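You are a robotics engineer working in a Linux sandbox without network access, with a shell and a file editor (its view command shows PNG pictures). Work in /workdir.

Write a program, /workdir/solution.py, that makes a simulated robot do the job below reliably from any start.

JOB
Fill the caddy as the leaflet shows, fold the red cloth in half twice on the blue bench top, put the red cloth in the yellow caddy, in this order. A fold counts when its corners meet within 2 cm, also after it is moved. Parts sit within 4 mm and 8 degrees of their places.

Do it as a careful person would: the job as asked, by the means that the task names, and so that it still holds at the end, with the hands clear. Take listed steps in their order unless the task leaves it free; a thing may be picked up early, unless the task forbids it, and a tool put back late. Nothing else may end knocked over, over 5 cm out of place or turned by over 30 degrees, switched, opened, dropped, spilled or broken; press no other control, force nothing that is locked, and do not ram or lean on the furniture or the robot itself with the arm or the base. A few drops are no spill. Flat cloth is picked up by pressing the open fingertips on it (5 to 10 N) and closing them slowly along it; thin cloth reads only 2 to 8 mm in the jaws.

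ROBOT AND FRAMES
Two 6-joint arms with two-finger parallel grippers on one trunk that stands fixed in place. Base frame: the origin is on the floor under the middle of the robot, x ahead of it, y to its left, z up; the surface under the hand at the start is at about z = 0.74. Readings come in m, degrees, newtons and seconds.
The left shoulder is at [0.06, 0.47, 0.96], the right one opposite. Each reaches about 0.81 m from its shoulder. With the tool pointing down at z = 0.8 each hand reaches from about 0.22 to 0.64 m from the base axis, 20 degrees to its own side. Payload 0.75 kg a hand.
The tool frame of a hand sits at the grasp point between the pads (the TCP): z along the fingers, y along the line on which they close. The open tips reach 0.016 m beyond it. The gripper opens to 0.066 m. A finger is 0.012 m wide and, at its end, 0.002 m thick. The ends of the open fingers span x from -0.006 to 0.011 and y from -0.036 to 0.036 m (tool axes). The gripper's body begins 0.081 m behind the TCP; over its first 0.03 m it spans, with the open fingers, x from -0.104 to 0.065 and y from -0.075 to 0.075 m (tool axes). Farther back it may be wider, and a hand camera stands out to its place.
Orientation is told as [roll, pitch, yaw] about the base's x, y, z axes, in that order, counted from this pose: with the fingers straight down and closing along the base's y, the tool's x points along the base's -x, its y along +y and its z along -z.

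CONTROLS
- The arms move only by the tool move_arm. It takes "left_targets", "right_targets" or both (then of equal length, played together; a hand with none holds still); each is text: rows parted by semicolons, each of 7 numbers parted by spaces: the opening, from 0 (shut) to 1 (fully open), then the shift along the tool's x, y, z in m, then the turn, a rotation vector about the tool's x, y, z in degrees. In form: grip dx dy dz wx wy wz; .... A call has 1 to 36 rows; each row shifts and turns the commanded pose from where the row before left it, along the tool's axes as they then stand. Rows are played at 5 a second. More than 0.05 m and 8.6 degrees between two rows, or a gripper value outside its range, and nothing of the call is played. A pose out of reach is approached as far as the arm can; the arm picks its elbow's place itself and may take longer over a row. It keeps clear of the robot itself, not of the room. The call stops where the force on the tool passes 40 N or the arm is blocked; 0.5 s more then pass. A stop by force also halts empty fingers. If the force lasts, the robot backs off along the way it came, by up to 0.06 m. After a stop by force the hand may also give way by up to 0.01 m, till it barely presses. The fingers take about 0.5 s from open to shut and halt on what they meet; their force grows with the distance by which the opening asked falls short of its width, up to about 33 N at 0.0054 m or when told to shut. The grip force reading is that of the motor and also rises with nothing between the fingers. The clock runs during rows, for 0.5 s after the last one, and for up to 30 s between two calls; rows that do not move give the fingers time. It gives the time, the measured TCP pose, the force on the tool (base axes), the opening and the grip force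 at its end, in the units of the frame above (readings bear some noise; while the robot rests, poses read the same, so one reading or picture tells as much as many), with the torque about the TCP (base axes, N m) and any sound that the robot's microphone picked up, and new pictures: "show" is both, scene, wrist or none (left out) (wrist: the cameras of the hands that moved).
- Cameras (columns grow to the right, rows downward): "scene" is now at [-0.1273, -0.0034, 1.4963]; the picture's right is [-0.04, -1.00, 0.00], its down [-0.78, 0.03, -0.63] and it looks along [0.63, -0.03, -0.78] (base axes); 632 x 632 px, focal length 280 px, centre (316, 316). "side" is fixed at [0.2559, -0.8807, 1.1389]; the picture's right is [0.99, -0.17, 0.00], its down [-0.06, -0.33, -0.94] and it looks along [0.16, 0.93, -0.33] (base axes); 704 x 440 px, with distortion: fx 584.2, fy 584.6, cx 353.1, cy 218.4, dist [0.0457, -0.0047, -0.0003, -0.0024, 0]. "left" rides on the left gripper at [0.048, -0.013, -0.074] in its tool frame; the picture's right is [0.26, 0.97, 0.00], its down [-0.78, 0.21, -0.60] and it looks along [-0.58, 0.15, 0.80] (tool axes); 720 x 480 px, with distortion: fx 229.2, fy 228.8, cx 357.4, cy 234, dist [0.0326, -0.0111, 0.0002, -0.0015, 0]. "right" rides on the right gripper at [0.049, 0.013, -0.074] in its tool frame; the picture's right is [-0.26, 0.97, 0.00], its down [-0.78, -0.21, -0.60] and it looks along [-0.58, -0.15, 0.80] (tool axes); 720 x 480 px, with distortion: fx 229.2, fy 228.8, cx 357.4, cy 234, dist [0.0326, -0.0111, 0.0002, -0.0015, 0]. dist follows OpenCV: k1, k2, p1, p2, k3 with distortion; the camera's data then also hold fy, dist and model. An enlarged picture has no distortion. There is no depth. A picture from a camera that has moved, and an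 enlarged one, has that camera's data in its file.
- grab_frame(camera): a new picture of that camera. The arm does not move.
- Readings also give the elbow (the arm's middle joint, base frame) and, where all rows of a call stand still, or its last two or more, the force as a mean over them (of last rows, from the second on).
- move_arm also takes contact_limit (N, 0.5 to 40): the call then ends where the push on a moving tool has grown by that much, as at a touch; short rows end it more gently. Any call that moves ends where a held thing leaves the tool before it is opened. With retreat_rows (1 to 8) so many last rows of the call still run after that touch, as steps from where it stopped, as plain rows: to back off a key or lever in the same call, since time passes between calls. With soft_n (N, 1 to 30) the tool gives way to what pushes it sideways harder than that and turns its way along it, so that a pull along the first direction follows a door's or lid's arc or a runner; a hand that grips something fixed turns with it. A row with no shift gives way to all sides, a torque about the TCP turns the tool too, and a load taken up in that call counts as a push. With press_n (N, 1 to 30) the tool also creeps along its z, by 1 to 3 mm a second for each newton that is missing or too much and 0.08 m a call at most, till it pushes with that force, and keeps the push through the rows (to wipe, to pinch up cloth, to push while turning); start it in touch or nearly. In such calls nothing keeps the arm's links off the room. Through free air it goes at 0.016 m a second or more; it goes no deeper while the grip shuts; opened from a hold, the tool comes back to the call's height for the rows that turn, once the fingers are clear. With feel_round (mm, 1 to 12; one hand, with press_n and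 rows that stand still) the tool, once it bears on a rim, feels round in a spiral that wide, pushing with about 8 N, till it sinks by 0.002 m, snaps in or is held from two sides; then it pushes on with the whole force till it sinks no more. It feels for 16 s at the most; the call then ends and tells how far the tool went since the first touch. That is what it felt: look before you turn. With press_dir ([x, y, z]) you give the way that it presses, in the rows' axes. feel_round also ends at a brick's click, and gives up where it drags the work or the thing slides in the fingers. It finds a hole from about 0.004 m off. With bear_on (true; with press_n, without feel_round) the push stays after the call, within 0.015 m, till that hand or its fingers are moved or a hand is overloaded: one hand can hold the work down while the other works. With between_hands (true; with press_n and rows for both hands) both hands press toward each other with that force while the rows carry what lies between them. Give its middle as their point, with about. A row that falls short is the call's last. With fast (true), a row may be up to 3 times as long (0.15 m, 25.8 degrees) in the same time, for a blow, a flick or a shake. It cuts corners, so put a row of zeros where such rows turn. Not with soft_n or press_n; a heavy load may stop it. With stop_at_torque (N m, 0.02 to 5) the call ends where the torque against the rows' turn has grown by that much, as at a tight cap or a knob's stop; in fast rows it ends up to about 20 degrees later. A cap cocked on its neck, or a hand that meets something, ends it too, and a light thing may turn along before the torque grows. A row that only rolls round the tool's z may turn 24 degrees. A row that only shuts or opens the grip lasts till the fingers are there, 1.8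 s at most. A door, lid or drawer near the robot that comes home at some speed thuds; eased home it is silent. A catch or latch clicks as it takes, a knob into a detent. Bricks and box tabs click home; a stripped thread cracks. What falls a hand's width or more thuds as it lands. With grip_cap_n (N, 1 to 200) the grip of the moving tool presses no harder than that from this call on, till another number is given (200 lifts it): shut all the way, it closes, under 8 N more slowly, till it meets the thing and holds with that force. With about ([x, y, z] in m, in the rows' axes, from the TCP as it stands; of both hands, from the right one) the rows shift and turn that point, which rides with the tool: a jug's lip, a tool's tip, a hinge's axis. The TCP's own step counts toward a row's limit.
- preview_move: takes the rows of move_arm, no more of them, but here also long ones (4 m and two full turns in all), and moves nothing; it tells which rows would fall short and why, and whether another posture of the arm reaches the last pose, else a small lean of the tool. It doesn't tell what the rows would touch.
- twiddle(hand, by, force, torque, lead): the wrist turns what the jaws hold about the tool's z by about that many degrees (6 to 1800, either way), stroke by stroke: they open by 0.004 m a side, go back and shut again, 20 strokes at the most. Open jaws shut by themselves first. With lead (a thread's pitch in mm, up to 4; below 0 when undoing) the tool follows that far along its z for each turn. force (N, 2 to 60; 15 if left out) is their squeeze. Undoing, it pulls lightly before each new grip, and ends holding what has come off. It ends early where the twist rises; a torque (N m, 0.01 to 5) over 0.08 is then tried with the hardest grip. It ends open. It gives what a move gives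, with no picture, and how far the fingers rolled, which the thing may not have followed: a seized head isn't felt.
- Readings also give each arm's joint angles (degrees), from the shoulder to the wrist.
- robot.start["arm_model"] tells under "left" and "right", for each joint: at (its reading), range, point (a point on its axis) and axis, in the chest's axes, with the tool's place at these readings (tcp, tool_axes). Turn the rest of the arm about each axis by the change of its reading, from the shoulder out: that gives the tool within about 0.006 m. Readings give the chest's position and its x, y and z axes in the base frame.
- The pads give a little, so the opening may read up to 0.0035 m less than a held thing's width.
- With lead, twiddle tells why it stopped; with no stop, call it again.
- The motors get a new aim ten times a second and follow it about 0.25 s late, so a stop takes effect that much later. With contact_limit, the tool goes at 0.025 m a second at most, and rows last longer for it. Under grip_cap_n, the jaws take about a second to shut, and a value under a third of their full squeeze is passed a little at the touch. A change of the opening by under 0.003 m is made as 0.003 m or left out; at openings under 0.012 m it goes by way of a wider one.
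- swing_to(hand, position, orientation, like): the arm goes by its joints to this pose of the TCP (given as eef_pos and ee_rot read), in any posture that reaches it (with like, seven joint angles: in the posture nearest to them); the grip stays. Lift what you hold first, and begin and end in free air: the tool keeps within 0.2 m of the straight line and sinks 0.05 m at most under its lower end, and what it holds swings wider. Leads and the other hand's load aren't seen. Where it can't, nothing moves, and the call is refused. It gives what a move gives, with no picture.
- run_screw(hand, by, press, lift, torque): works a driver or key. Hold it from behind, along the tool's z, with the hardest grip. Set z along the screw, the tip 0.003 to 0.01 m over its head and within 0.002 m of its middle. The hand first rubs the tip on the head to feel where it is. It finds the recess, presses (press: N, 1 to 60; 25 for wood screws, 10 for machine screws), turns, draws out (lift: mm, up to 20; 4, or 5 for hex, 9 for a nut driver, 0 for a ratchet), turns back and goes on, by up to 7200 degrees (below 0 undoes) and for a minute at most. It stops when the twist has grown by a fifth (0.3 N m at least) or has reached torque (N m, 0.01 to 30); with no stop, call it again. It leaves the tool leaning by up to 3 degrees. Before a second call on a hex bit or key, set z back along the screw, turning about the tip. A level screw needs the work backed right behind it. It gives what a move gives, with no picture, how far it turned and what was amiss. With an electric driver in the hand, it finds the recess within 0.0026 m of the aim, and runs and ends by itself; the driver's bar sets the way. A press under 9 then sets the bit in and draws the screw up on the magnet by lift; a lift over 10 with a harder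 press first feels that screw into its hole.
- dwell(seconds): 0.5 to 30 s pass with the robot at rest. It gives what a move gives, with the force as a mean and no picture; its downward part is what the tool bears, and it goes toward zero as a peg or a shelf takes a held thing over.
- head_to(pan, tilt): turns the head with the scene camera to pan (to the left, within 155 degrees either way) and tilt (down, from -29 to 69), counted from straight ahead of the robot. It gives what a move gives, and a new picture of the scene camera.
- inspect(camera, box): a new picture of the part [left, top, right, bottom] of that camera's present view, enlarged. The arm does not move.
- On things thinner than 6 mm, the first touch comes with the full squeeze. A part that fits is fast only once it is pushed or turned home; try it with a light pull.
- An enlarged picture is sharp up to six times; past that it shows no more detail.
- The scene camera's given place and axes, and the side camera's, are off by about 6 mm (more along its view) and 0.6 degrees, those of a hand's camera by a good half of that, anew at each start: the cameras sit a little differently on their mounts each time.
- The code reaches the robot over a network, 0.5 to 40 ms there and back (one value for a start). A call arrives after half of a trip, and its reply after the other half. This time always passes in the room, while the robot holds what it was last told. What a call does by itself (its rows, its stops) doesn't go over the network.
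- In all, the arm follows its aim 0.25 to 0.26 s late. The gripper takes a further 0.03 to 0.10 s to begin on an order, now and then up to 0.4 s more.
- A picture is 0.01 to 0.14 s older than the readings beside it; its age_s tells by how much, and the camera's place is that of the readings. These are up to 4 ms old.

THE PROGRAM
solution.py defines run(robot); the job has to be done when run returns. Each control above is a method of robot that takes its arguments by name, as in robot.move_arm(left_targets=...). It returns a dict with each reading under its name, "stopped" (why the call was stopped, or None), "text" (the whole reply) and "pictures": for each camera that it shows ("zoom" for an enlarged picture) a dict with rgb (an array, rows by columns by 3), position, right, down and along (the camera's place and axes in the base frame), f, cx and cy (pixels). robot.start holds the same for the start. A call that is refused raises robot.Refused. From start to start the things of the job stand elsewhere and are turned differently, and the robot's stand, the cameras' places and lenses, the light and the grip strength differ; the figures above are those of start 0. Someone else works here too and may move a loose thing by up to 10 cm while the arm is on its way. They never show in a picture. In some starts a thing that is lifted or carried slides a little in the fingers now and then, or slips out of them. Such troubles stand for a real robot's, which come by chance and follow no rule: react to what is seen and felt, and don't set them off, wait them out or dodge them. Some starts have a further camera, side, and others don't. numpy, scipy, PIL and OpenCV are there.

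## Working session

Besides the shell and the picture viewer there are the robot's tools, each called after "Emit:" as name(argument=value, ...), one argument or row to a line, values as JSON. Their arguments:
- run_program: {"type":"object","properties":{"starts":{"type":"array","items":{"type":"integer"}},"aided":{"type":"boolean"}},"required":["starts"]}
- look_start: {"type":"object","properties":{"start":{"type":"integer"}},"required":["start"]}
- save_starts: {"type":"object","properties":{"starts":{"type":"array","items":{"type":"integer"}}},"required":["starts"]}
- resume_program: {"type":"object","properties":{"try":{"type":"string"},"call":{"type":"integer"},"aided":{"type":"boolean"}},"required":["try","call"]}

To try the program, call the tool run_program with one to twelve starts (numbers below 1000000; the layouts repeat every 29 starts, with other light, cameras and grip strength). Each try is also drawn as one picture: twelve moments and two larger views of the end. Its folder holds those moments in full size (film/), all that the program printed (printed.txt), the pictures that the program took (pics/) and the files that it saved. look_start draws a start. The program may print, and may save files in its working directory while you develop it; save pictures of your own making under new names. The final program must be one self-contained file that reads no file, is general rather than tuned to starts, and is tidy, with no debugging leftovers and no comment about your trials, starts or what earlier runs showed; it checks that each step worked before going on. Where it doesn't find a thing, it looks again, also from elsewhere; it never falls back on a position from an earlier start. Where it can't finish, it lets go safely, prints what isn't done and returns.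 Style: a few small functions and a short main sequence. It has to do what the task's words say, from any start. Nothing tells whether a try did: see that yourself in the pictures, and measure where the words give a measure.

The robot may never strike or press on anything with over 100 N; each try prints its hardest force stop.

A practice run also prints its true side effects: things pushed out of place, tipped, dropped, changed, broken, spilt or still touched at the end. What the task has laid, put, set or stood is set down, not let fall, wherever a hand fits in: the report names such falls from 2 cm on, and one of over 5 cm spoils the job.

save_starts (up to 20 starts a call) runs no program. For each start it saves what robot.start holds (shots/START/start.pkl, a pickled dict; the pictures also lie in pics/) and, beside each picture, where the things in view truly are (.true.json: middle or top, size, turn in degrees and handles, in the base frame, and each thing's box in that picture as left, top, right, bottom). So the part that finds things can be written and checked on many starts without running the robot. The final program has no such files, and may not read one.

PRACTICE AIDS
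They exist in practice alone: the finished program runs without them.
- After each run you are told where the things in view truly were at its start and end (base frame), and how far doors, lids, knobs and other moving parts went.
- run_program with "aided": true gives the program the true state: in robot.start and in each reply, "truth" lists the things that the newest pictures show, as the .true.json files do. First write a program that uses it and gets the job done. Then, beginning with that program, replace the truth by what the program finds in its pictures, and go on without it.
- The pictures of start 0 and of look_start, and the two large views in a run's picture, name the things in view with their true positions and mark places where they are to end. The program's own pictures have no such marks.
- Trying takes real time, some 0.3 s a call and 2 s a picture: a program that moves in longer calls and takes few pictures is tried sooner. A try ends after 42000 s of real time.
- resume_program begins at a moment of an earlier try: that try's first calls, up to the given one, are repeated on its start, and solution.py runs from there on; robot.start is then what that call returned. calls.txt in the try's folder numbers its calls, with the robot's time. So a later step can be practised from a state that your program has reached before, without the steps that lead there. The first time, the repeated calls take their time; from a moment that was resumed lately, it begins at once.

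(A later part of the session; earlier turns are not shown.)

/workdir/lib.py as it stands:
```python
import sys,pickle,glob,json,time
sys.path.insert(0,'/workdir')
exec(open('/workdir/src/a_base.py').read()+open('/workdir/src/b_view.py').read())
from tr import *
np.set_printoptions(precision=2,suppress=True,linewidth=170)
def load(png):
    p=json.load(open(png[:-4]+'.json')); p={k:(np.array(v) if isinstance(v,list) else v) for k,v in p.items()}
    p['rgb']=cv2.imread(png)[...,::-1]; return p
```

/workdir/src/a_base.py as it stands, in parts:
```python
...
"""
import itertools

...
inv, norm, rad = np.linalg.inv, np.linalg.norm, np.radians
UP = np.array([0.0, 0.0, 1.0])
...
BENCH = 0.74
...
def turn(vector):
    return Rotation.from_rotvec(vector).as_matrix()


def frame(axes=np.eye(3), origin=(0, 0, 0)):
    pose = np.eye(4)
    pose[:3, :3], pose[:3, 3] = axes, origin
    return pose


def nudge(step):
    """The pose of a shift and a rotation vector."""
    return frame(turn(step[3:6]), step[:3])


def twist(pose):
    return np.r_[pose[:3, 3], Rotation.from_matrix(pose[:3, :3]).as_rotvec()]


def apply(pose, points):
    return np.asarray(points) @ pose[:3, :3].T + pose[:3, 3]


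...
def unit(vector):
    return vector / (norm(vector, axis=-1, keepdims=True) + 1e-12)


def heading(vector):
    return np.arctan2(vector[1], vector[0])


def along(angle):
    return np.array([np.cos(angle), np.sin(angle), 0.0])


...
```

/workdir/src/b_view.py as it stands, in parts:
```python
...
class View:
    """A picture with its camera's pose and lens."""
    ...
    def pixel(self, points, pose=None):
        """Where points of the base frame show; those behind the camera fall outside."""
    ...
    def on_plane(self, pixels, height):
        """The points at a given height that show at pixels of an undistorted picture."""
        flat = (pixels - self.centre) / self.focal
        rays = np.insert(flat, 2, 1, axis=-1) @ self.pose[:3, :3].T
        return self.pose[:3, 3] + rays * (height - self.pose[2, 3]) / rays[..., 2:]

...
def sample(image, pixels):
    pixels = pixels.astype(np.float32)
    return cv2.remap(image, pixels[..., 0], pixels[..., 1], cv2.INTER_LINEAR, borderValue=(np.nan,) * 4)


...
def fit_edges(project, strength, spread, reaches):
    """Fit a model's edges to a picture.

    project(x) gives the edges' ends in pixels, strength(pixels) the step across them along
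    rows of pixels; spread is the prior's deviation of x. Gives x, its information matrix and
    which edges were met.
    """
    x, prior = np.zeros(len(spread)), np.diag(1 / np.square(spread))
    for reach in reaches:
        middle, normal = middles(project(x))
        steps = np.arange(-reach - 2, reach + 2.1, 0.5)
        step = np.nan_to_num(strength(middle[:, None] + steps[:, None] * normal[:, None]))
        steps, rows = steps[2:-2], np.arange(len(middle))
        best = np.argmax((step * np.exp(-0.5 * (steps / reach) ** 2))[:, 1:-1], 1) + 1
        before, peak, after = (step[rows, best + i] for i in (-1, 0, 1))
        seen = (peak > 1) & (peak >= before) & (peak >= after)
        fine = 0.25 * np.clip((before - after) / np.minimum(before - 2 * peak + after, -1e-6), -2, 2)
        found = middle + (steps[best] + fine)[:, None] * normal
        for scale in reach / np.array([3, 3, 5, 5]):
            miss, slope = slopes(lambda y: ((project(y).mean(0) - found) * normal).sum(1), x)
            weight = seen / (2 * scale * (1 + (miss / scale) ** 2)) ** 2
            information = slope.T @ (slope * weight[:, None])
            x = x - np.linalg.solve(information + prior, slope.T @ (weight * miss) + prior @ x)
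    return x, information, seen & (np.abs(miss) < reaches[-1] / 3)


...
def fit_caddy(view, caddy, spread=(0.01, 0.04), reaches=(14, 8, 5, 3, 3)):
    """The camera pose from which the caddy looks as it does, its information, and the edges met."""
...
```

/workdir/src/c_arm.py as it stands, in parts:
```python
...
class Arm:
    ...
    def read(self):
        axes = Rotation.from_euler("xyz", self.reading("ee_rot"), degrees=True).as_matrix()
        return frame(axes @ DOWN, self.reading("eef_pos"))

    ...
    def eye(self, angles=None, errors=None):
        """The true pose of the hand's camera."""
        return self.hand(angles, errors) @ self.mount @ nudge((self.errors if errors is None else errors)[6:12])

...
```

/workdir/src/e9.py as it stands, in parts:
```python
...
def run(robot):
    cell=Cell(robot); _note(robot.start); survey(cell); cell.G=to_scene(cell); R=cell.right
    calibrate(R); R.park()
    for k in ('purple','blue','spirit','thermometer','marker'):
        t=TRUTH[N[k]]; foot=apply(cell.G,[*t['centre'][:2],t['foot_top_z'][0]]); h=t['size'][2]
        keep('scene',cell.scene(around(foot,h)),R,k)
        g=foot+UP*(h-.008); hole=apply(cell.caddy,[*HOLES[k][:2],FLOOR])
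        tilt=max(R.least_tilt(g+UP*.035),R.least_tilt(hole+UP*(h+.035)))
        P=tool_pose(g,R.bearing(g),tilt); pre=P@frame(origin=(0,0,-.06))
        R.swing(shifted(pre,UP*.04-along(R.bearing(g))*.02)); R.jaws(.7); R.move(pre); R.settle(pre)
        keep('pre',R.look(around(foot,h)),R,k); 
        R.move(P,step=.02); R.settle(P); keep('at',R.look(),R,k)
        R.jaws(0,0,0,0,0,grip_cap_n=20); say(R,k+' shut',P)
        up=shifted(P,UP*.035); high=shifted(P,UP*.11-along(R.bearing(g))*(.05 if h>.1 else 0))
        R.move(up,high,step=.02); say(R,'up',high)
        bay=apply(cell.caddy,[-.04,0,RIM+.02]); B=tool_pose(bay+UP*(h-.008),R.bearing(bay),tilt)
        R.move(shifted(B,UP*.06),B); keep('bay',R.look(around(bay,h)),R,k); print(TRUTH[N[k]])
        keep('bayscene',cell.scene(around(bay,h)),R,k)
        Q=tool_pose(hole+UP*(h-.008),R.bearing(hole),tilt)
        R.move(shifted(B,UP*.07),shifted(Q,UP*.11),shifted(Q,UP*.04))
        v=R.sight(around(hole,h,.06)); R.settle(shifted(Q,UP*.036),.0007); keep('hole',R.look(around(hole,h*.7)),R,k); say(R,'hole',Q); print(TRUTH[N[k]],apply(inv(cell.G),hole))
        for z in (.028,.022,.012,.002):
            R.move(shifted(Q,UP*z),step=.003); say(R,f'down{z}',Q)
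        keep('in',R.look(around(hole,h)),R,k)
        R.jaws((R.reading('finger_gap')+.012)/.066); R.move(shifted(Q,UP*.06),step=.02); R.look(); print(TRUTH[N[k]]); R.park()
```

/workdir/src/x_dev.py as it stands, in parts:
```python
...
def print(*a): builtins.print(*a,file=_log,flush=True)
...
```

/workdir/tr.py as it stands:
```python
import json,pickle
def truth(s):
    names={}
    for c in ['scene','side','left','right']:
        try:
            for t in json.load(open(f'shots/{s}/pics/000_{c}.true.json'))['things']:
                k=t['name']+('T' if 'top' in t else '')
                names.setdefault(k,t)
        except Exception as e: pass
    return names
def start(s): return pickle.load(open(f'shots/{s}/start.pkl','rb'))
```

```bash
cd /workdir; cat > /tmp/r2.py <<'E'
exec(open('/workdir/lib.py').read())
L=pickle.load(open('runs/014_start23/d.pkl','rb'))
pp=None
for r,name,s,a,q,q2,p,p2,aim in L:
    if pp is not None and r>.5 and name in('down','out','left','in'):
        print(name[:2],f'{s*1e3:3.1f}','da',np.degrees(a-pa)[[0,1,2,4]],'lag',np.degrees(q-a)[[0,1,2,4]],'dp',(p-pp)[:3,3]*1e3,'' if np.allclose(p,p2) else (p2-p)[:3,3]*1e3)
    pp,pa=p2,a
E
python3 /tmp/r2.py
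```

```text
do 8.0 da [ -0.26  31.36 -50.53  19.62] lag [0.08 0.25 0.01 0.24] dp [136.3  61.2  10.4] 
do 8.0 da [-0.    0.09  1.36 -1.45] lag [ 0.09  0.41 -0.31  0.41] dp [ 0.4  0.3 -7.8] [ 0.1 -0.3 -1. ]
do 2.0 da [-0.    0.03  0.32 -0.36] lag [ 0.05  0.42 -0.28  0.26] dp [ 0.4  0.1 -1.3] 
do 2.0 da [-0.    0.04  0.32 -0.35] lag [ 0.03  0.51 -0.35  0.34] dp [ 0.  -0.2 -2.5] 
do 1.0 da [-0.    0.02  0.16 -0.18] lag [0.05 0.48 0.08 0.04] dp [-0.6 -0.1 -3. ] [-0.1 -0.1 -0.4]
do 1.0 da [-0.    0.02  0.15 -0.17] lag [ 0.05  0.5  -0.05  0.15] dp [ 0.2  0.1 -0.1] 
do 1.0 da [-0.    0.02  0.15 -0.17] lag [0.03 0.48 0.04 0.08] dp [ 0.  -0.2 -1.3] 
do 0.5 da [-0.    0.01  0.08 -0.09] lag [0.02 0.47 0.04 0.08] dp [ 0.  -0.1 -0.4] 
do 0.5 da [-0.    0.01  0.08 -0.09] lag [ 0.    0.51 -0.11  0.3 ] dp [-0.1 -0.2 -0.1] 
do 0.5 da [-0.    0.01  0.08 -0.09] lag [-0.02  0.42  0.12  0.06] dp [ 0.1 -0.2 -0.8] 
ou 8.0 da [ 0.    2.47 -4.55  2.09] lag [-0.01 -0.04  1.61 -0.77] dp [ 5.1  2.5 -3.4] 
ou 8.0 da [ 0.    2.79 -5.22  2.43] lag [-0.01  0.28  0.87 -0.35] dp [8.4 3.9 0.7] [0.4 0.  0. ]
ou 2.0 da [ 0.    0.77 -1.45  0.68] lag [-0.01  0.21  1.04 -0.45] dp [ 1.3  0.8 -0.2] 
ou 2.0 da [ 0.    0.81 -1.53  0.72] lag [-0.03  0.45  0.59 -0.24] dp [2.5 0.9 0. ] 
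ou 1.0 da [ 0.    0.42 -0.8   0.38] lag [-0.04  0.25  0.95 -0.4 ] dp [0.5 0.2 0.1] [ 0.2  0.3 -0.8]
ou 1.0 da [ 0.    0.43 -0.82  0.39] lag [-0.04  0.22  1.07 -0.5 ] dp [0.7 0.1 0.4] 
ou 1.0 da [ 0.    0.45 -0.85  0.4 ] lag [-0.04  0.31  0.72 -0.23] dp [1.1 0.5 1. ] 
ou 0.5 da [ 0.    0.23 -0.44  0.21] lag [-0.05  0.25  0.92 -0.37] dp [ 0.4  0.1 -0.5] 
ou 0.5 da [ 0.    0.23 -0.44  0.21] lag [-0.06  0.28  0.97 -0.45] dp [ 0.6  0.1 -0.5] 
ou 0.5 da [ 0.    0.24 -0.45  0.22] lag [-0.08  0.37  0.62 -0.19] dp [0.7 0.1 0.9] 
le 8.0 da [ 0.8   0.02 -0.04  0.02] lag [-0.27  0.65  0.27 -0.12] dp [-2.   5.9 -1. ] 
le 8.0 da [ 0.8   0.07 -0.14  0.07] lag [-0.23  0.76 -0.03  0.07] dp [-3.2  7.4  0.5] [ 0.   0.2 -0.1]
le 2.0 da [ 0.2   0.03 -0.05  0.03] lag [-0.2   0.58  0.33 -0.12] dp [-1.3  1.7  0. ] 
le 2.0 da [ 0.2   0.03 -0.06  0.03] lag [-0.29  0.6   0.24 -0.05] dp [-0.4  1.   0.3] 
le 1.0 da [ 0.1   0.02 -0.03  0.02] lag [-0.25  0.54  0.38 -0.12] dp [-0.7  1.2 -0.1] [-0.1  0.3 -0.1]
le 1.0 da [ 0.1   0.02 -0.03  0.02] lag [-0.24  0.47  0.56 -0.24] dp [-0.5  0.7 -0.2] 
le 1.0 da [ 0.1   0.02 -0.03  0.02] lag [-0.27  0.52  0.46 -0.19] dp [-0.2  0.7  0. ] 
le 0.5 da [ 0.05  0.01 -0.02  0.01] lag [-0.28  0.56  0.33 -0.1 ] dp [-0.1  0.4  0.3] 
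le 0.5 da [ 0.05  0.01 -0.02  0.01] lag [-0.2   0.53  0.4  -0.14] dp [-0.6  1.1 -0.1] 
le 0.5 da [ 0.05  0.01 -0.02  0.01] lag [-0.24  0.54  0.43 -0.18] dp [ 0.   0.1 -0.2] 
in 8.0 da [ 0.03 -3.43  6.53 -3.09] lag [-0.27  3.17  0.04  0.08] dp [ -9.5  -4.8 -23.9] 
in 8.0 da [ 0.03 -2.84  5.32 -2.48] lag [-0.3   3.09 -0.1   0.1 ] dp [-6.6 -3.3  1.9] [-0.7 -0.2 -0.3]
in 2.0 da [ 0.01 -0.65  1.21 -0.56] lag [-0.25  3.01  0.18 -0.09] dp [-1.6 -0.4 -0.2] 
in 2.0 da [ 0.01 -0.63  1.17 -0.54] lag [-0.26  3.    0.03  0.06] dp [-1.7 -0.9  0.9] 
in 1.0 da [ 0.   -0.31  0.57 -0.26] lag [-0.26  2.91  0.18  0.01] dp [-1.2 -0.5  0.2] [-0.1  0.1  0.2]
in 1.0 da [ 0.   -0.31  0.56 -0.26] lag [-0.23  3.04 -0.13  0.19] dp [-0.5 -0.1  0.2] 
in 1.0 da [ 0.   -0.3   0.56 -0.25] lag [-0.24  3.19 -0.31  0.31] dp [-0.8 -0.4 -0.5] 
in 0.5 da [ 0.   -0.15  0.27 -0.13] lag [-0.24  3.03 -0.01  0.17] dp [-0.9 -0.5  0. ] 
in 0.5 da [ 0.   -0.15  0.27 -0.12] lag [-0.25  3.18 -0.3   0.31] dp [0.  0.  0.1] 
in 0.5 da [ 0.   -0.15  0.27 -0.12] lag [-0.23  2.84  0.25  0.01] dp [-1.2 -0.4  0.5] 
```

```bash
cd /workdir; cat > src/b_item.py <<'E'
# ---------------------------------------------------------------- the parts

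Part = collections.namedtuple("Part", "name cap body height radius shoulder cap_radius cap_foot")
BOTTLE = (0.085, 0.0175, 0.06, 0.0136, 0.069)
PEN = (0.125, 0.0068, 0.097, 0.0079, 0.097)
PARTS = [*(Part(colour, colour, "white", *BOTTLE) for colour in ("purple", "blue", "green", "red")),
         Part("spirit", "black", "brown", 0.089, 0.0124, 0.062, 0.0096, 0.07),
         Part("thermometer", "orange", "grey", *PEN), Part("marker", "black", "black", *PEN)]


def part_edges(part, eye):
    """Short edges on a part's outline and under its cap, seen from a point; all in the part's frame."""
    facing, edges = heading(eye), []
    for radius, low, high in ((part.radius, 0.001, part.shoulder), (part.cap_radius, part.cap_foot, part.height - 0.001)):
        half = np.arccos(min(radius / norm(eye[:2]), 1))
        for side, z in itertools.product((-half, half), np.arange(low + 0.002, high - 0.002, 0.002)):
            edges.append([along(facing + side) * radius + UP * (z + end) for end in (0, 0.0005)])
        rims = [(low, eye[2] > 0 or low > 0.001)] + [(high, eye[2] < high)] * (low > 0.001)
        for z, near in rims:
            for angle in np.linspace(-half, half, 20) if near else np.linspace(half, 2 * np.pi - half, 28):
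                edges.append([along(facing + angle + end) * radius + UP * z for end in (-0.02, 0.02)])
    return np.transpose(edges, (1, 0, 2))


def fit_part(view, part, pose, spread, reaches=(12, 8, 5, 3, 3)):
    """A part's pose (origin at its foot) fitted to a picture, and the share of its edges that were met."""
    edges, smooth = part_edges(part, apply(inv(pose), view.pose[:3, 3])), cv2.GaussianBlur(view.rgb, (0, 0), 1)
    top = frame(origin=UP * part.height)

    def moved(x):
        return pose @ top @ nudge(np.r_[x, 0]) @ inv(top)

    def strength(pixels):
        rows = sample(smooth, pixels)
        return np.log2(1 + norm(rows[:, :-4] - rows[:, 4:], axis=2) / (0.025 * rows[:, 2:-2].mean(2) + 2))

    x, _, met = fit_edges(lambda x: view.pixel(apply(moved(x), edges)), strength, spread, reaches)
    return moved(x), met.mean()
E
sed -i 's/^import itertools/import collections\nimport itertools/' src/a_base.py
sed -i "s#open('/workdir/src/b_view.py').read())#open('/workdir/src/b_view.py').read()+open('/workdir/src/b_item.py').read())#" lib.py
cat >> lib.py <<'E'
def mk(d):
    v=View.__new__(View); v.rgb=d['rgb'].astype(np.float32); v.pose=v.told=d['pose']; v.focal=d['focal']; v.centre=d['centre']; v.dist=d['dist']; return v
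def draw(im,px,col=(255,0,0)):
    for p in px.reshape(-1,2):
        if np.isfinite(p).all(): cv2.circle(im,(int(p[0]*16),int(p[1]*16)),14,col,-1,cv2.LINE_AA,4)
def sheet(ims,cols,f='v/a.png'):
    h=max(i.shape[0] for i in ims); w=max(i.shape[1] for i in ims); W=np.zeros((h*-(-len(ims)//cols),w*cols,3),np.uint8)
    for j,i in enumerate(ims): W[j//cols*h:j//cols*h+i.shape[0],j%cols*w:j%cols*w+i.shape[1]]=i
    cv2.imwrite(f,W[...,::-1])
PP={p.name:p for p in PARTS}
E
cat > /tmp/r3.py <<'E'
exec(open('/workdir/lib.py').read())
ims=[]
for s in (23,21):
  D=pickle.load(open(f'runs/013_start{s}/d.pkl','rb'))
  for d in D:
    if d['tag'] not in ('scene','pre','bay','hole') or (s==21 and d['tag']=='hole' and d['k']!='purple'): continue
    p=PP[d['k']]; v=mk(d); t=d['truth']
    pose=frame(origin=apply(d['G'],t['centre'])-UP*p.height/2)
    sp=[.004,.004,.0005,.002,.002] if d['tag']=='scene' else [.004,.004,.004,.02,.02]
    f,met=fit_part(v,p,pose,sp,(20,12,8,5,3,3))
    print(s,d['k'][:5],d['tag'],f'{met:.2f}',twist(inv(pose)@f)*np.repeat([1e3,57.3],3),t['tilt'], apply(inv(d['hand'])@f,[0,0,p.height])*1e3 if d['tag'] in('bay','hole') else '')
    if s==23 and d['tag']!='scene' and d['k']!='blue':
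        im=d['rgb'].copy(); draw(im,v.pixel(apply(f,part_edges(p,apply(inv(f),v.pose[:3,3]))[0]))); ims.append(im[:,170:560])
sheet([ims[i*3+j] for j in range(3) for i in range(4)],4)
E
python3 /tmp/r3.py
```

```text
23 purpl scene 0.46 [-0.77 -1.37  0.04  0.02  0.01  0.  ] 0 
23 purpl pre 0.51 [ 1.48 -0.17 -0.8  -0.13  0.16  0.  ] 0 
23 purpl bay 0.40 [ 0.78 -0.13  0.52 -0.27  0.1   0.  ] 0 [-3.5   1.13 -8.63]
23 purpl hole 0.45 [-0.12 -0.81  2.23 -0.39  0.04  0.  ] 1 [ -3.11   1.15 -10.62]
23 blue scene 0.46 [-0.62 -1.24  0.04  0.01 -0.    0.  ] 0 
23 blue pre 0.54 [ 0.82  1.31 -0.71  0.08  0.26  0.  ] 0 
23 blue bay 0.40 [ 0.92 -0.73  0.75 -0.08 -0.    0.  ] 0 [ 0.48  1.2  -5.49]
23 blue hole 0.38 [ 0.12  0.29  1.98  0.01 -0.03  0.  ] 0 [ 1.18  1.48 -7.57]
23 spiri scene 0.29 [-1.12 -0.03 -0.03  0.01 -0.01  0.  ] 0 
23 spiri pre 0.45 [ 0.53  1.27 -1.48  0.44 -0.68  0.  ] 0 
23 spiri bay 0.50 [ 2.35 -0.29 -0.5  -0.24 -0.78  0.  ] 1 [ -1.37   1.27 -10.97]
23 spiri hole 0.43 [ 0.38 -0.48  3.52 -0.2  -0.22  0.  ] 1 [ -0.67   1.16 -14.02]
23 therm scene 0.48 [ 2.65 -0.43  0.05  0.06 -0.    0.  ] 0 
23 therm pre 0.48 [-1.23 -1.87  4.15  0.07  0.05  0.  ] 0 
23 therm bay 0.44 [-0.02 -2.16 -0.51 -1.1  -0.39  0.  ] 2 [-4.52  1.46 -7.8 ]
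23 therm hole 0.36 [ 4.59 -0.16 -1.97 -0.4  -1.    0.  ] 1 [-0.51  0.66 -3.88]
23 marke scene 0.39 [ 2.73  0.25  0.03  0.03 -0.    0.  ] 0 
23 marke pre 0.36 [ 4.64  0.81 -2.08  0.04  0.05  0.  ] 0 
23 marke bay 0.54 [ 7.25  0.9  -0.06 -0.29 -0.65  0.  ] 1 [-6.43  0.05 -2.66]
23 marke hole 0.10 [-0.86 -0.54 -0.   -0.1   0.1   0.  ] 0 [-1.17  1.27 -6.42]
21 purpl scene 0.59 [ 1.63 -1.22  0.09 -0.    0.01  0.  ] 0 
21 purpl pre 0.51 [ 0.31 -2.94  0.22 -0.23  0.12  0.  ] 0 
21 purpl bay 0.42 [-0.64  2.11  0.94  0.56  0.15  0.  ] 1 [ 4.73  1.76 -8.61]
21 purpl hole 0.51 [-0.7   0.4   3.36  0.38  0.3   0.  ] 1 [ 4.32  1.4  -9.47]
21 blue scene 0.63 [ 2.1  -1.45  0.08  0.02 -0.01  0.  ] 0 
21 blue pre 0.49 [ 0.62  3.25  0.21 -0.19  0.54  0.  ] 0 
21 blue bay 0.38 [ 0.35  1.01  0.91 -0.16 -0.22  0.  ] 1 [-0.81  1.27 -6.42]
21 spiri scene 0.48 [-1.06  0.45 -0.04  0.01 -0.01  0.  ] 0 
21 spiri pre 0.37 [ 2.32 -0.54 -1.58  0.02 -0.48  0.  ] 0 
21 spiri bay 0.47 [ 0.79  1.69 -0.17  0.12 -0.28  0.  ] 1 [-1.95  1.13 -6.66]
21 therm scene 0.58 [ 0.97 -0.37  0.03  0.01  0.    0.  ] 0 
21 therm pre 0.46 [ 0.37 -0.65  1.63 -0.08  0.26  0.  ] 0 
21 therm bay 0.64 [-0.06  0.64  2.12 -0.17 -1.31  0.  ] 1 [-0.8   1.45 -3.73]
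21 marke scene 0.47 [ 0.06 -0.25 -0.03  0.01 -0.    0.  ] 0 
21 marke pre 0.49 [ 0.74 -0.79  0.61 -0.2   0.28  0.  ] 0 
21 marke bay 0.61 [ 0.08  0.42  0.47 -0.52 -0.26  0.  ] 1 [-0.    1.35 -5.2 ]
```

View /workdir/v/a.png

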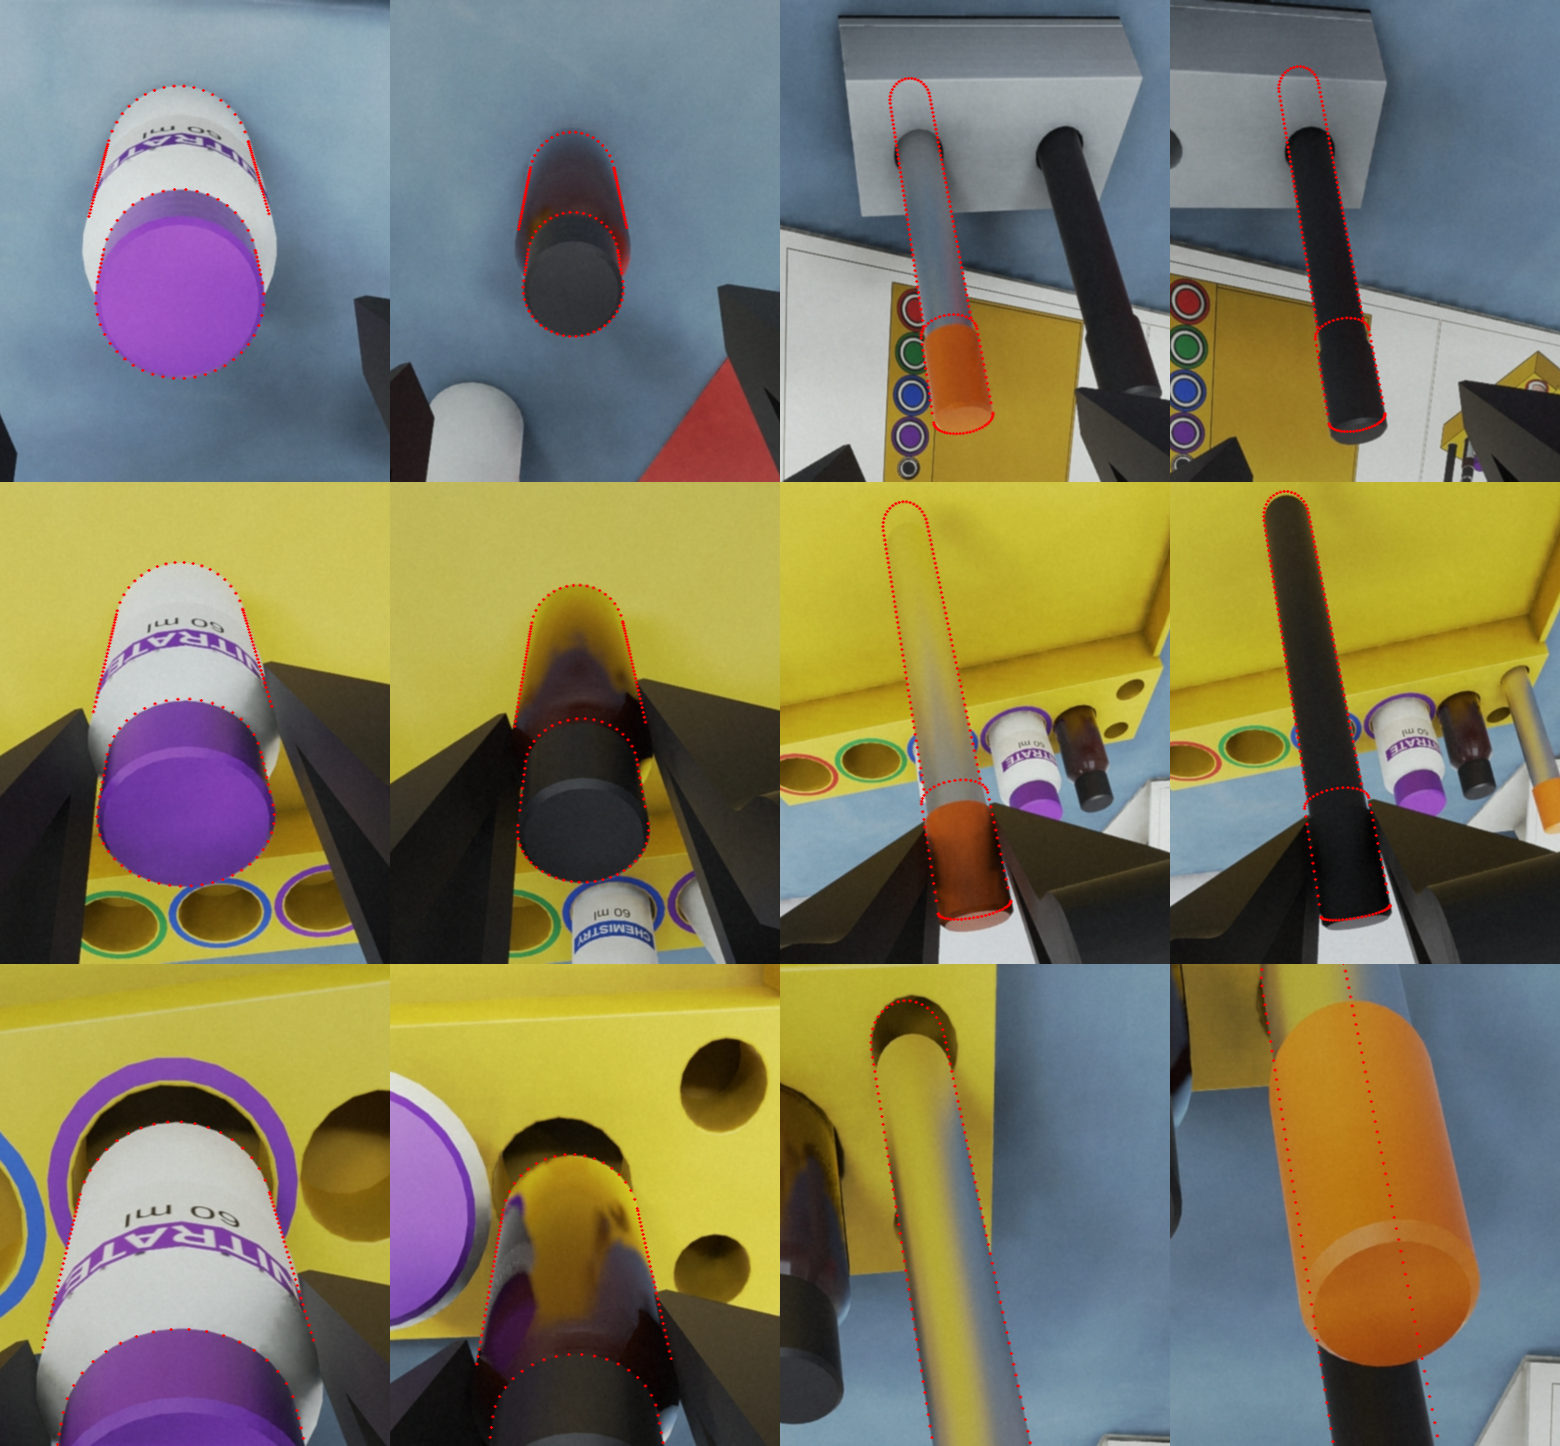

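```bash
cd /workdir; python3 - <<'E'
s=open('src/b_view.py').read()
old=s[s.index("        steps, rows = steps[2:-2]"):s.index("        fine = 0.25")]
new='''        peaks = (step[:, 1:-1] > 1) & (step[:, 1:-1] >= np.maximum(step[:, :-2], step[:, 2:]))
        steps, seen = steps[2:-2], peaks.any(1)
        best = np.argmax(peaks * (step * np.exp(-0.5 * (steps / reach) ** 2))[:, 1:-1], 1) + 1
        before, peak, after = (step[np.arange(len(step)), best + i] for i in (-1, 0, 1))
'''
open('src/b_view.py','w').write(s.replace(old,new))
E
cat > /tmp/r4.py <<'E'
exec(open('/workdir/lib.py').read())
for s in (23,21):
  D=pickle.load(open(f'runs/013_start{s}/d.pkl','rb'))
  for d in D:
    if d['tag'] not in ('pre','bay','bayscene','scene'): continue
    p=PP[d['k']]; v=mk(d); t=d['truth']
    if p.height>.1: p=p._replace(radius=.0065,cap_foot=.1,shoulder=.1,cap_radius=.0078)
    pose=frame(origin=apply(d['G'],t['centre'])-UP*p.height/2)
    if 'scene' in d['tag']: continue
    f,met=fit_part(v,p,pose,[.004,.004,.004,.02,.02],(25,16,12,8,5,3,3))
    E=part_edges(p,apply(inv(f),v.pose[:3,3])); rr=norm(E[0,:,:2],axis=1); cap=abs(rr-p.cap_radius)<1e-5; rim=abs(E[0,:,2]-E[1,:,2])<1e-6
    foot=cap&rim&(E[0,:,2]<p.height-.005)
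    sm=cv2.GaussianBlur(v.rgb,(0,0),1)
    def strength(pixels):
        rows = sample(sm, pixels)
        return np.log2(1 + norm(rows[:, :-4] - rows[:, 4:], axis=2) / (0.025 * rows[:, 2:-2].mean(2) + 2))
    def pr(x):
        e=E.copy(); e[:,cap,:2]*=1+x[5]/p.cap_radius; e[:,~cap,:2]*=1+x[6]/p.radius; e[:,foot,2]+=x[7]
        return v.pixel(apply(f@nudge(np.r_[x[:5],0]),e))
    x,info,m=fit_edges(pr,strength,[.004,.004,.004,.02,.02,.0005,.0005,.003],(12,8,5,3,3))
    print(s,d['k'][:5],d['tag'],f'{met:.2f} {m.mean():.2f}',(x[5:]+[p.cap_radius,p.radius,p.cap_foot])*1e3,twist(inv(pose)@f@nudge(np.r_[x[:5],0]))*np.repeat([1e3,57.3],3))
E
python3 /tmp/r4.py | sort -k2,3
```

```text
21 blue bay 0.66 0.93 [13.57 17.78 70.11] [ 0.74  1.17  1.02 -0.12 -0.63  0.  ]
23 blue bay 0.68 0.90 [13.58 17.77 69.88] [ 1.28 -0.56  0.71  0.02 -0.35  0.  ]
21 blue pre 0.74 0.94 [13.54 17.84 69.49] [ 1.01  3.58  0.97 -0.11  0.07  0.  ]
23 blue pre 0.71 0.96 [13.55 17.8  69.55] [ 1.11  1.3   0.02  0.16 -0.2  -0.  ]
21 marke bay 0.85 0.92 [  7.68   6.65 100.03] [-0.6   0.51  2.21 -0.6  -0.99  0.  ]
23 marke bay 0.61 0.70 [  7.57   6.59 100.99] [ 4.5   0.45  0.49 -0.28 -0.72  0.  ]
21 marke pre 0.66 0.68 [  7.71   6.63 100.35] [-2.23 -1.71  2.56 -0.43  1.07  0.  ]
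23 marke pre 0.64 0.72 [ 7.69  6.74 99.51] [ 4.26  0.6   2.61  0.37 -0.44 -0.  ]
21 purpl bay 0.75 0.95 [13.63 17.75 70.25] [ 0.08  1.95  0.62  0.49 -0.2   0.  ]
23 purpl bay 0.60 0.90 [13.61 17.8  69.88] [ 1.15  0.09  0.55 -0.13 -0.24  0.  ]
21 purpl pre 0.86 1.00 [13.54 17.74 69.83] [ 0.51 -2.8   0.74 -0.04 -0.19  0.  ]
23 purpl pre 0.73 0.88 [13.61 17.81 69.65] [ 1.75  0.08 -0.62  0.06 -0.16 -0.  ]
21 spiri bay 0.67 0.76 [ 9.52 12.31 71.71] [ 0.55  1.7   0.5   0.04 -0.5  -0.  ]
23 spiri bay 0.81 0.92 [ 9.57 12.22 71.92] [ 1.98 -0.32  0.11 -0.24 -0.92  0.  ]
21 spiri pre 0.64 0.74 [ 9.62 12.62 71.65] [ 2.51 -0.31 -0.62  0.31 -0.91  0.  ]
23 spiri pre 0.72 0.86 [ 9.54 12.49 71.79] [ 1.05  1.56 -0.66  0.77 -1.23 -0.  ]
21 therm bay 0.62 0.88 [ 7.82  6.92 99.95] [ 0.19  0.63  1.94 -0.18 -1.29  0.  ]
23 therm bay 0.70 0.76 [  7.68   6.55 100.24] [-3.24 -2.67  3.2  -1.15 -0.29  0.01]
21 therm pre 0.57 0.74 [  7.78   6.76 100.38] [ 0.31 -0.65  3.29  0.02 -0.2   0.  ]
23 therm pre 0.52 0.76 [  7.76   6.87 100.12] [-1.37 -1.98  4.77  0.22 -0.3   0.  ]
```

```bash
cd /workdir; sed -i 's/^BOTTLE = .*/BOTTLE = (0.085, 0.0177, 0.06, 0.0135, 0.07)/; s/^PEN = .*/PEN = (0.125, 0.0067, 0.1, 0.0077, 0.1)/; s/0.089, 0.0124, 0.062, 0.0096, 0.07)/0.089, 0.0124, 0.062, 0.0095, 0.072)/' src/b_item.py
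cat >> lib.py <<'E'
N={'purple':'purple capped bottle','blue':'blue capped bottle','green':'green capped bottle','red':'red capped bottle','spirit':'small spirit bottle','thermometer':'thermometer case','marker':'black labelling marker'}
def scene_of(s,key='all'):
    d=pickle.load(open(f'runs/004_start{s}/d.pkl','rb')); v=View(d[key]); T=d['T']; t=T['yellow caddy']
    C=frame(turn(UP*rad(t['yaw'])),(*t['centre'][:2],BENCH)); v.pose=fit_caddy(v,C,(.01,.02),(20,14,8,5,3,3))[0]; return v,T,C
S4=(1,2,3,4,6,8,13,15,17,21,23,28)
E
cat > /tmp/r5.py <<'E'
exec(open('/workdir/lib.py').read())
np.set_printoptions(precision=0)
R=collections.defaultdict(list)
for s in S4:
    v,T,C=scene_of(s)
    g=np.array([[(x,y,BENCH) for x in np.arange(.27,.7,.02)] for y in C[1,3]+np.arange(-.25,.35,.02)])
    b=np.nanmedian(sample(v.rgb,v.pixel(g)).reshape(-1,3),0); print(s,b,end='; ')
    im=v.rgb/b*[110,140,175]
    for p in PARTS:
        if N[p.name] not in T: continue
        f=np.array(T[N[p.name]]['centre'])-UP*p.height/2
        for nm,zs in ((p.cap,np.linspace(p.cap_foot+.004,p.height,6)),(p.body,np.linspace(.035 if p.height>.1 else .005,p.cap_foot-.025,6))):
            c=sample(im,v.pixel(f+UP*zs[None,:,None]))[0]; R[nm]+=list(c[np.isfinite(c).all(1)])
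    R['yellow']+=list(sample(im,v.pixel(apply(C,[[[0,0,0],[.1,.079,.03],[.13,0,.015],[0,.12,.015]]])))[0])
    R['bench']+=list(np.nanpercentile(sample(im,v.pixel(g)).reshape(-1,3),[25,40,60,70],axis=0))
    st=np.array(T['pen stand']['centre']); R['stand']+=list(sample(im,v.pixel(np.array([[st+UP*.015,st-[.02,0,0]]])))[0])
print()
for k,c in R.items():
    c=np.array(c); print(k,*np.nanpercentile(c,[5,50,95],axis=0))
E
python3 /tmp/r5.py
```

```text
1 [151. 176. 188.]; 2 [144. 171. 184.]; 3 [153. 179. 186.]; Traceback (most recent call last):
  File "/tmp/r5.py", line 16, in <module>
    st=np.array(T['pen stand']['centre']); R['stand']+=list(sample(im,v.pixel(np.array([[st+UP*.015,st-[.02,0,0]]])))[0])
                ~^^^^^^^^^^^^^
KeyError: 'pen stand'
```

```bash
cd /workdir; sed -i "s/    st=np.array(T\['pen stand'\]\['centre'\]);/    st=(np.array(T[N['marker']]['centre'])+T[N['thermometer']]['centre'])\/2-UP*.052;/; s/b=np.nanmedian(sample(v.rgb,v.pixel(g)).reshape(-1,3),0)/b=sample(v.rgb,v.pixel(g)).reshape(-1,3); b=np.median(b[b[:,2]>1.15*b[:,0]],0)/" /tmp/r5.py; python3 /tmp/r5.py
```

```text
1 [145. 174. 197.]; 2 [137. 168. 193.]; 3 [148. 177. 193.]; 4 [129. 152. 175.]; 6 [131. 155. 179.]; 8 [129. 145. 162.]; 13 [114. 152. 188.]; 15 [110. 134. 166.]; 17 [109. 117. 127.]; 21 [125. 152. 170.]; 23 [131. 157. 179.]; 28 [133. 169. 202.]; 
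purple [140.  72. 196.] [146.  80. 202.] [159.  87. 227.]
white [107. 114. 145.] [174. 185. 203.] [198. 209. 222.]
blue [ 62. 110. 206.] [ 68. 123. 215.] [ 76. 131. 240.]
green [ 63. 158. 107.] [ 67. 169. 114.] [ 72. 186. 123.]
red [174.  72.  72.] [184.  78.  83.] [206.  84.  89.]
black [31. 31. 37.] [38. 38. 44.] [65. 68. 80.]
brown [36. 28. 28.] [46. 33. 36.] [124. 129. 155.]
orange [167. 102.  23.] [186. 116.  33.] [208. 161.  93.]
grey [ 90.  92. 103.] [ 97. 102. 120.] [111. 111. 133.]
yellow [82. 61.  9.] [142. 117.  37.] [204. 196. 113.]
bench [106. 122.  73.] [116. 141. 160.] [161. 151. 176.]
stand [ 95. 104. 122.] [131. 144. 167.] [157. 168. 186.]
```

```bash
cd /workdir; python3 - <<'E'
s=open('src/b_item.py').read()
s=s.replace('"black", "brown"','"black", "black"')
s=s.replace('''

def part_edges''','''
PALETTE = {"purple": (170, 88, 208), "blue": (80, 135, 222), "green": (80, 187, 117), "red": (217, 86, 85),
           "orange": (225, 135, 38), "black": (48, 42, 45), "white": (205, 205, 208), "grey": (118, 115, 124),
           "bench": (130, 155, 180), "yellow": (215, 190, 55)}


def colours(view):
    """For each pixel, the number of the nearest colour of the palette; the bench sets the white balance."""
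    def tone(rgb):
        return np.log(np.asarray(rgb) + 12) @ [[1, 0, 0.1], [-1, 1, 0.1], [0, -1, 0.1]]

    bench = view.rgb[(view.rgb[..., 2] > 1.08 * view.rgb[..., 0]) & (view.rgb[..., 2] > 80)]
    tones = tone(view.rgb / np.median(bench, 0) * PALETTE["bench"])
    return np.argmin([norm(tones - tone(rgb), axis=2) for rgb in PALETTE.values()], 0)


def likeness(view, tones, part, poses):
    """For each pose, how well the colours on and round the part's cap and body fit, from 0 to 1."""
    feet, axes = poses[:, None, :3, 3], poses[:, None, :3, 2]
    sides = unit(np.cross(axes, feet - view.pose[:3, 3]))

    def share(colour, heights, widths):
        height, width = np.array(list(itertools.product(heights, widths))).T[..., None]
        mask = (tones == list(PALETTE).index(colour)).astype(np.float32)
        return np.nan_to_num(sample(mask, view.pixel(feet + axes * height + sides * width))).mean(1)

    cap, body = np.linspace(part.cap_foot, part.height, 4), np.linspace(part.height - 0.08, part.cap_foot - 0.025, 5)
    inside, outside = np.array([-0.7, 0, 0.7]), np.array([-1, 1])
    return (share(part.cap, cap, inside * part.cap_radius) * (0.3 + 0.7 * share(part.body, body, inside * part.radius))
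            * (1 - share(part.cap, cap, outside * (part.cap_radius + 0.004)))
            * (1 - share(part.cap, [part.height + 1.5 * part.cap_radius + 0.004], inside * part.cap_radius) / 2)
            * (1 - share(part.body, body, outside * (part.radius + 0.004))))


def find_part(view, part):
    """The likeliest pose of a part that stands or lies in a scene picture, and its likeness."""
    tones = colours(view)
    pixels = np.argwhere(tones[::2, ::2] == list(PALETTE).index(part.cap))[:, ::-1] * 2
    best = (np.eye(4), 0)
    postures = [np.eye(3)] + [turn(UP * yaw) @ turn([0, np.pi / 2, 0]) for yaw in rad(np.arange(0, 360, 10))]
    for axes in postures:
        reach = axes[:, 2] * (part.cap_foot + part.height) / 2
        feet = view.on_plane(pixels, BENCH + 0.002 + max(reach[2], part.radius)) - reach
        feet = feet[(feet[:, 0] > 0.17) & (feet[:, 0] < 0.8)][:30000]
        if len(feet):
            poses = np.tile(frame(axes), (len(feet), 1, 1))
            poses[:, :3, 3] = feet
            scores = likeness(view, tones, part, poses) * (1 if axes[2, 2] > 0.5 else 0.7)
            best = max(best, (poses[scores.argmax()], scores.max()), key=lambda fit: fit[1])
    return best


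def part_edges''')
open('src/b_item.py','w').write(s)
E
cat > /tmp/r6.py <<'E'
exec(open('/workdir/lib.py').read())
ims=[]
for s in S4:
    v,T,C=scene_of(s); t0=time.time(); o=f'{s:2d}'
    for p in PARTS:
        f,sc=find_part(v,p)
        tr=np.array(T[N[p.name]]['centre']) if N[p.name] in T else np.full(3,np.nan); px=v.pixel(tr)
        o+=f" |{p.name[0]} {sc:.2f} {norm(apply(f,UP*p.height/2)-tr)*1e3:4.0f}{'' if f[2,2]>.5 else 'L'}{'' if (px>10).all() and (px<620).all() else 'x'}"
    print(o,f'{time.time()-t0:.0f}s')
    if s in(8,13,17,28): ims.append(np.array(list(PALETTE.values()),np.uint8)[colours(v)])
sheet(ims,2)
E
python3 /tmp/r6.py
```

```text
 1 |p 0.10  196x |b 0.93    6 |g 0.85    3 |r 0.92    4 |s 0.84    8 |t 0.68   88L |m 0.98    6 2s
 2 |p 1.00    5 |b 1.00    5 |g 1.00    4 |r 1.00    4 |s 0.62   12 |t 0.65    3 |m 0.98   12 2s
 3 |p 1.00    3 |b 0.90    3 |g 0.87    4 |r 0.99    4 |s 0.87   16 |t 0.59    5 |m 0.94    6 2s
 4 |p 1.00    5 |b 0.95    6 |g 1.00    3 |r 0.95    4 |s 0.74    8 |t 0.70    8 |m 0.93    4 2s
 6 |p 0.23   30L |b 0.91    3 |g 1.00    4 |r 1.00    4 |s 0.68   16 |t 0.59    4 |m 0.96    5 3s
 8 |p 0.94    4 |b 1.00    5 |g 1.00    3 |r 0.92    5 |s 0.82   14 |t 0.61    3 |m 0.98    3 2s
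13 |p 0.97    3 |b 0.92    5 |g 1.00    4 |r 0.98    3 |s 0.91   14 |t 0.79    6 |m 0.92    6 2s
15 |p 0.91    3 |b 0.85    5 |g 1.00    3 |r 1.00    3 |s 0.86   17 |t 0.78    4 |m 0.84    3 3s
17 |p 1.00    4 |b 1.00    3 |g 0.89    4 |r 0.98    4 |s 0.75   10 |t 0.86    7 |m 0.92    4 3s
21 |p 1.00    3 |b 0.07  295x |g 1.00    3 |r 0.94    6 |s 0.87    9 |t 0.74    4 |m 0.99    7 3s
23 |p 0.95    4 |b 0.98    3 |g 1.00    5 |r 0.18  445Lx |s 0.81   11 |t 0.77    6 |m 0.94    5 3s
28 |p 1.00    5 |b 0.81    5 |g 0.95    6 |r 0.99    3 |s 0.98   12 |t 0.55    4 |m 0.89  311 3s
```

View /workdir/v/a.png

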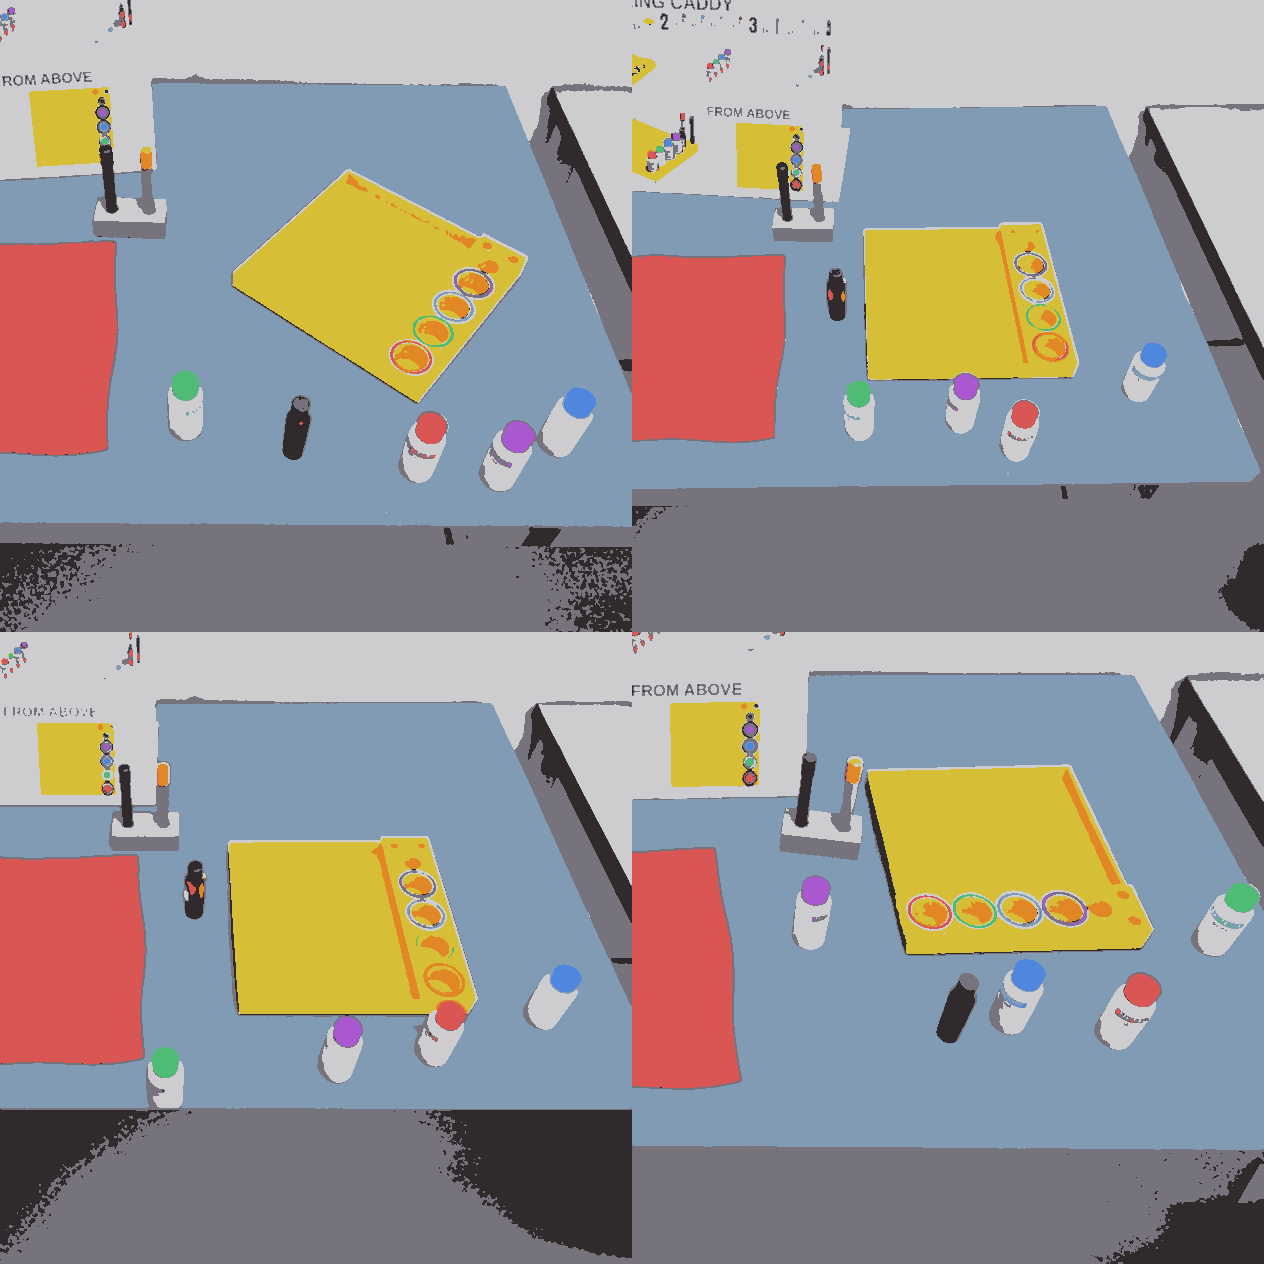

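```bash
cd /workdir; python3 - <<'E'
s=open('src/b_item.py').read()
s=s.replace('"orange": (225, 135, 38), "black": (48, 42, 45)','"orange": (235, 150, 55), "black": (62, 57, 62)').replace('"grey": (118, 115, 124)','"grey": (128, 126, 134)').replace('"yellow": (215, 190, 55)','"yellow": (200, 175, 50)')
s=s.replace('radius + 0.004))))','radius + 0.003))))').replace('(part.cap_radius + 0.004)))','(part.cap_radius + 0.003)))').replace('(1 if axes[2, 2] > 0.5 else 0.7)','(1 if axes[2, 2] > 0.5 else 0.55)')
open('src/b_item.py','w').write(s)
E
python3 /tmp/r6.py; python3 - <<'E'
import pickle
m=pickle.load(open('/workdir/shots/0/start.pkl','rb'))['arm_model']
print(m['right']['range'],m['left']['range'])
E
```

```text
 1 |p 0.10  196x |b 0.89    6 |g 0.85    3 |r 0.91    4 |s 0.95    2 |t 0.89    3 |m 1.00    3 4s
 2 |p 1.00    5 |b 1.00    6 |g 1.00    4 |r 1.00    4 |s 0.71    3 |t 0.89    5 |m 1.00    4 4s
 3 |p 1.00    3 |b 0.84    4 |g 0.82    4 |r 0.99    4 |s 1.00    2 |t 0.85    5 |m 0.99    4 4s
 4 |p 1.00    5 |b 0.94    6 |g 1.00    3 |r 0.95    4 |s 0.86    3 |t 0.67    4 |m 0.93    5 4s
 6 |p 0.20   18 |b 0.90    3 |g 1.00    5 |r 1.00    3 |s 0.65    3 |t 0.78    4 |m 0.98    5 4s
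 8 |p 0.92    4 |b 1.00    5 |g 1.00    3 |r 0.90    5 |s 1.00    2 |t 0.76    3 |m 1.00    3 4s
13 |p 0.97    3 |b 0.91    5 |g 1.00    4 |r 0.97    5 |s 0.80    7 |t 0.87    6 |m 1.00    6 3s
15 |p 0.86    3 |b 0.82    5 |g 1.00    3 |r 1.00    5 |s 0.89    3 |t 0.80    4 |m 0.88    5 4s
17 |p 1.00    4 |b 1.00    3 |g 0.85    3 |r 0.98    4 |s 0.74    7 |t 0.68    7 |m 0.96    4 4s
21 |p 1.00    3 |b 0.06  295x |g 1.00    3 |r 0.94    6 |s 0.86    2 |t 1.00    4 |m 1.00    4 5s
23 |p 0.91    4 |b 0.94    3 |g 1.00    5 |r 0.15  576x |s 0.96    6 |t 0.91    6 |m 0.96    8 4s
28 |p 1.00    5 |b 0.78    3 |g 0.92    6 |r 0.96    3 |s 1.00    2 |t 0.74    3 |m 1.00    3 5s
[[-175.0, 175.0], [-104.0, 70.0], [0.0, 0.0], [2.0, 178.0], [-175.0, 175.0], [-105.0, 126.0], [-175.0, 175.0]] [[-175.0, 175.0], [-104.0, 70.0], [0.0, 0.0], [2.0, 178.0], [-175.0, 175.0], [-105.0, 126.0], [-175.0, 175.0]]
```

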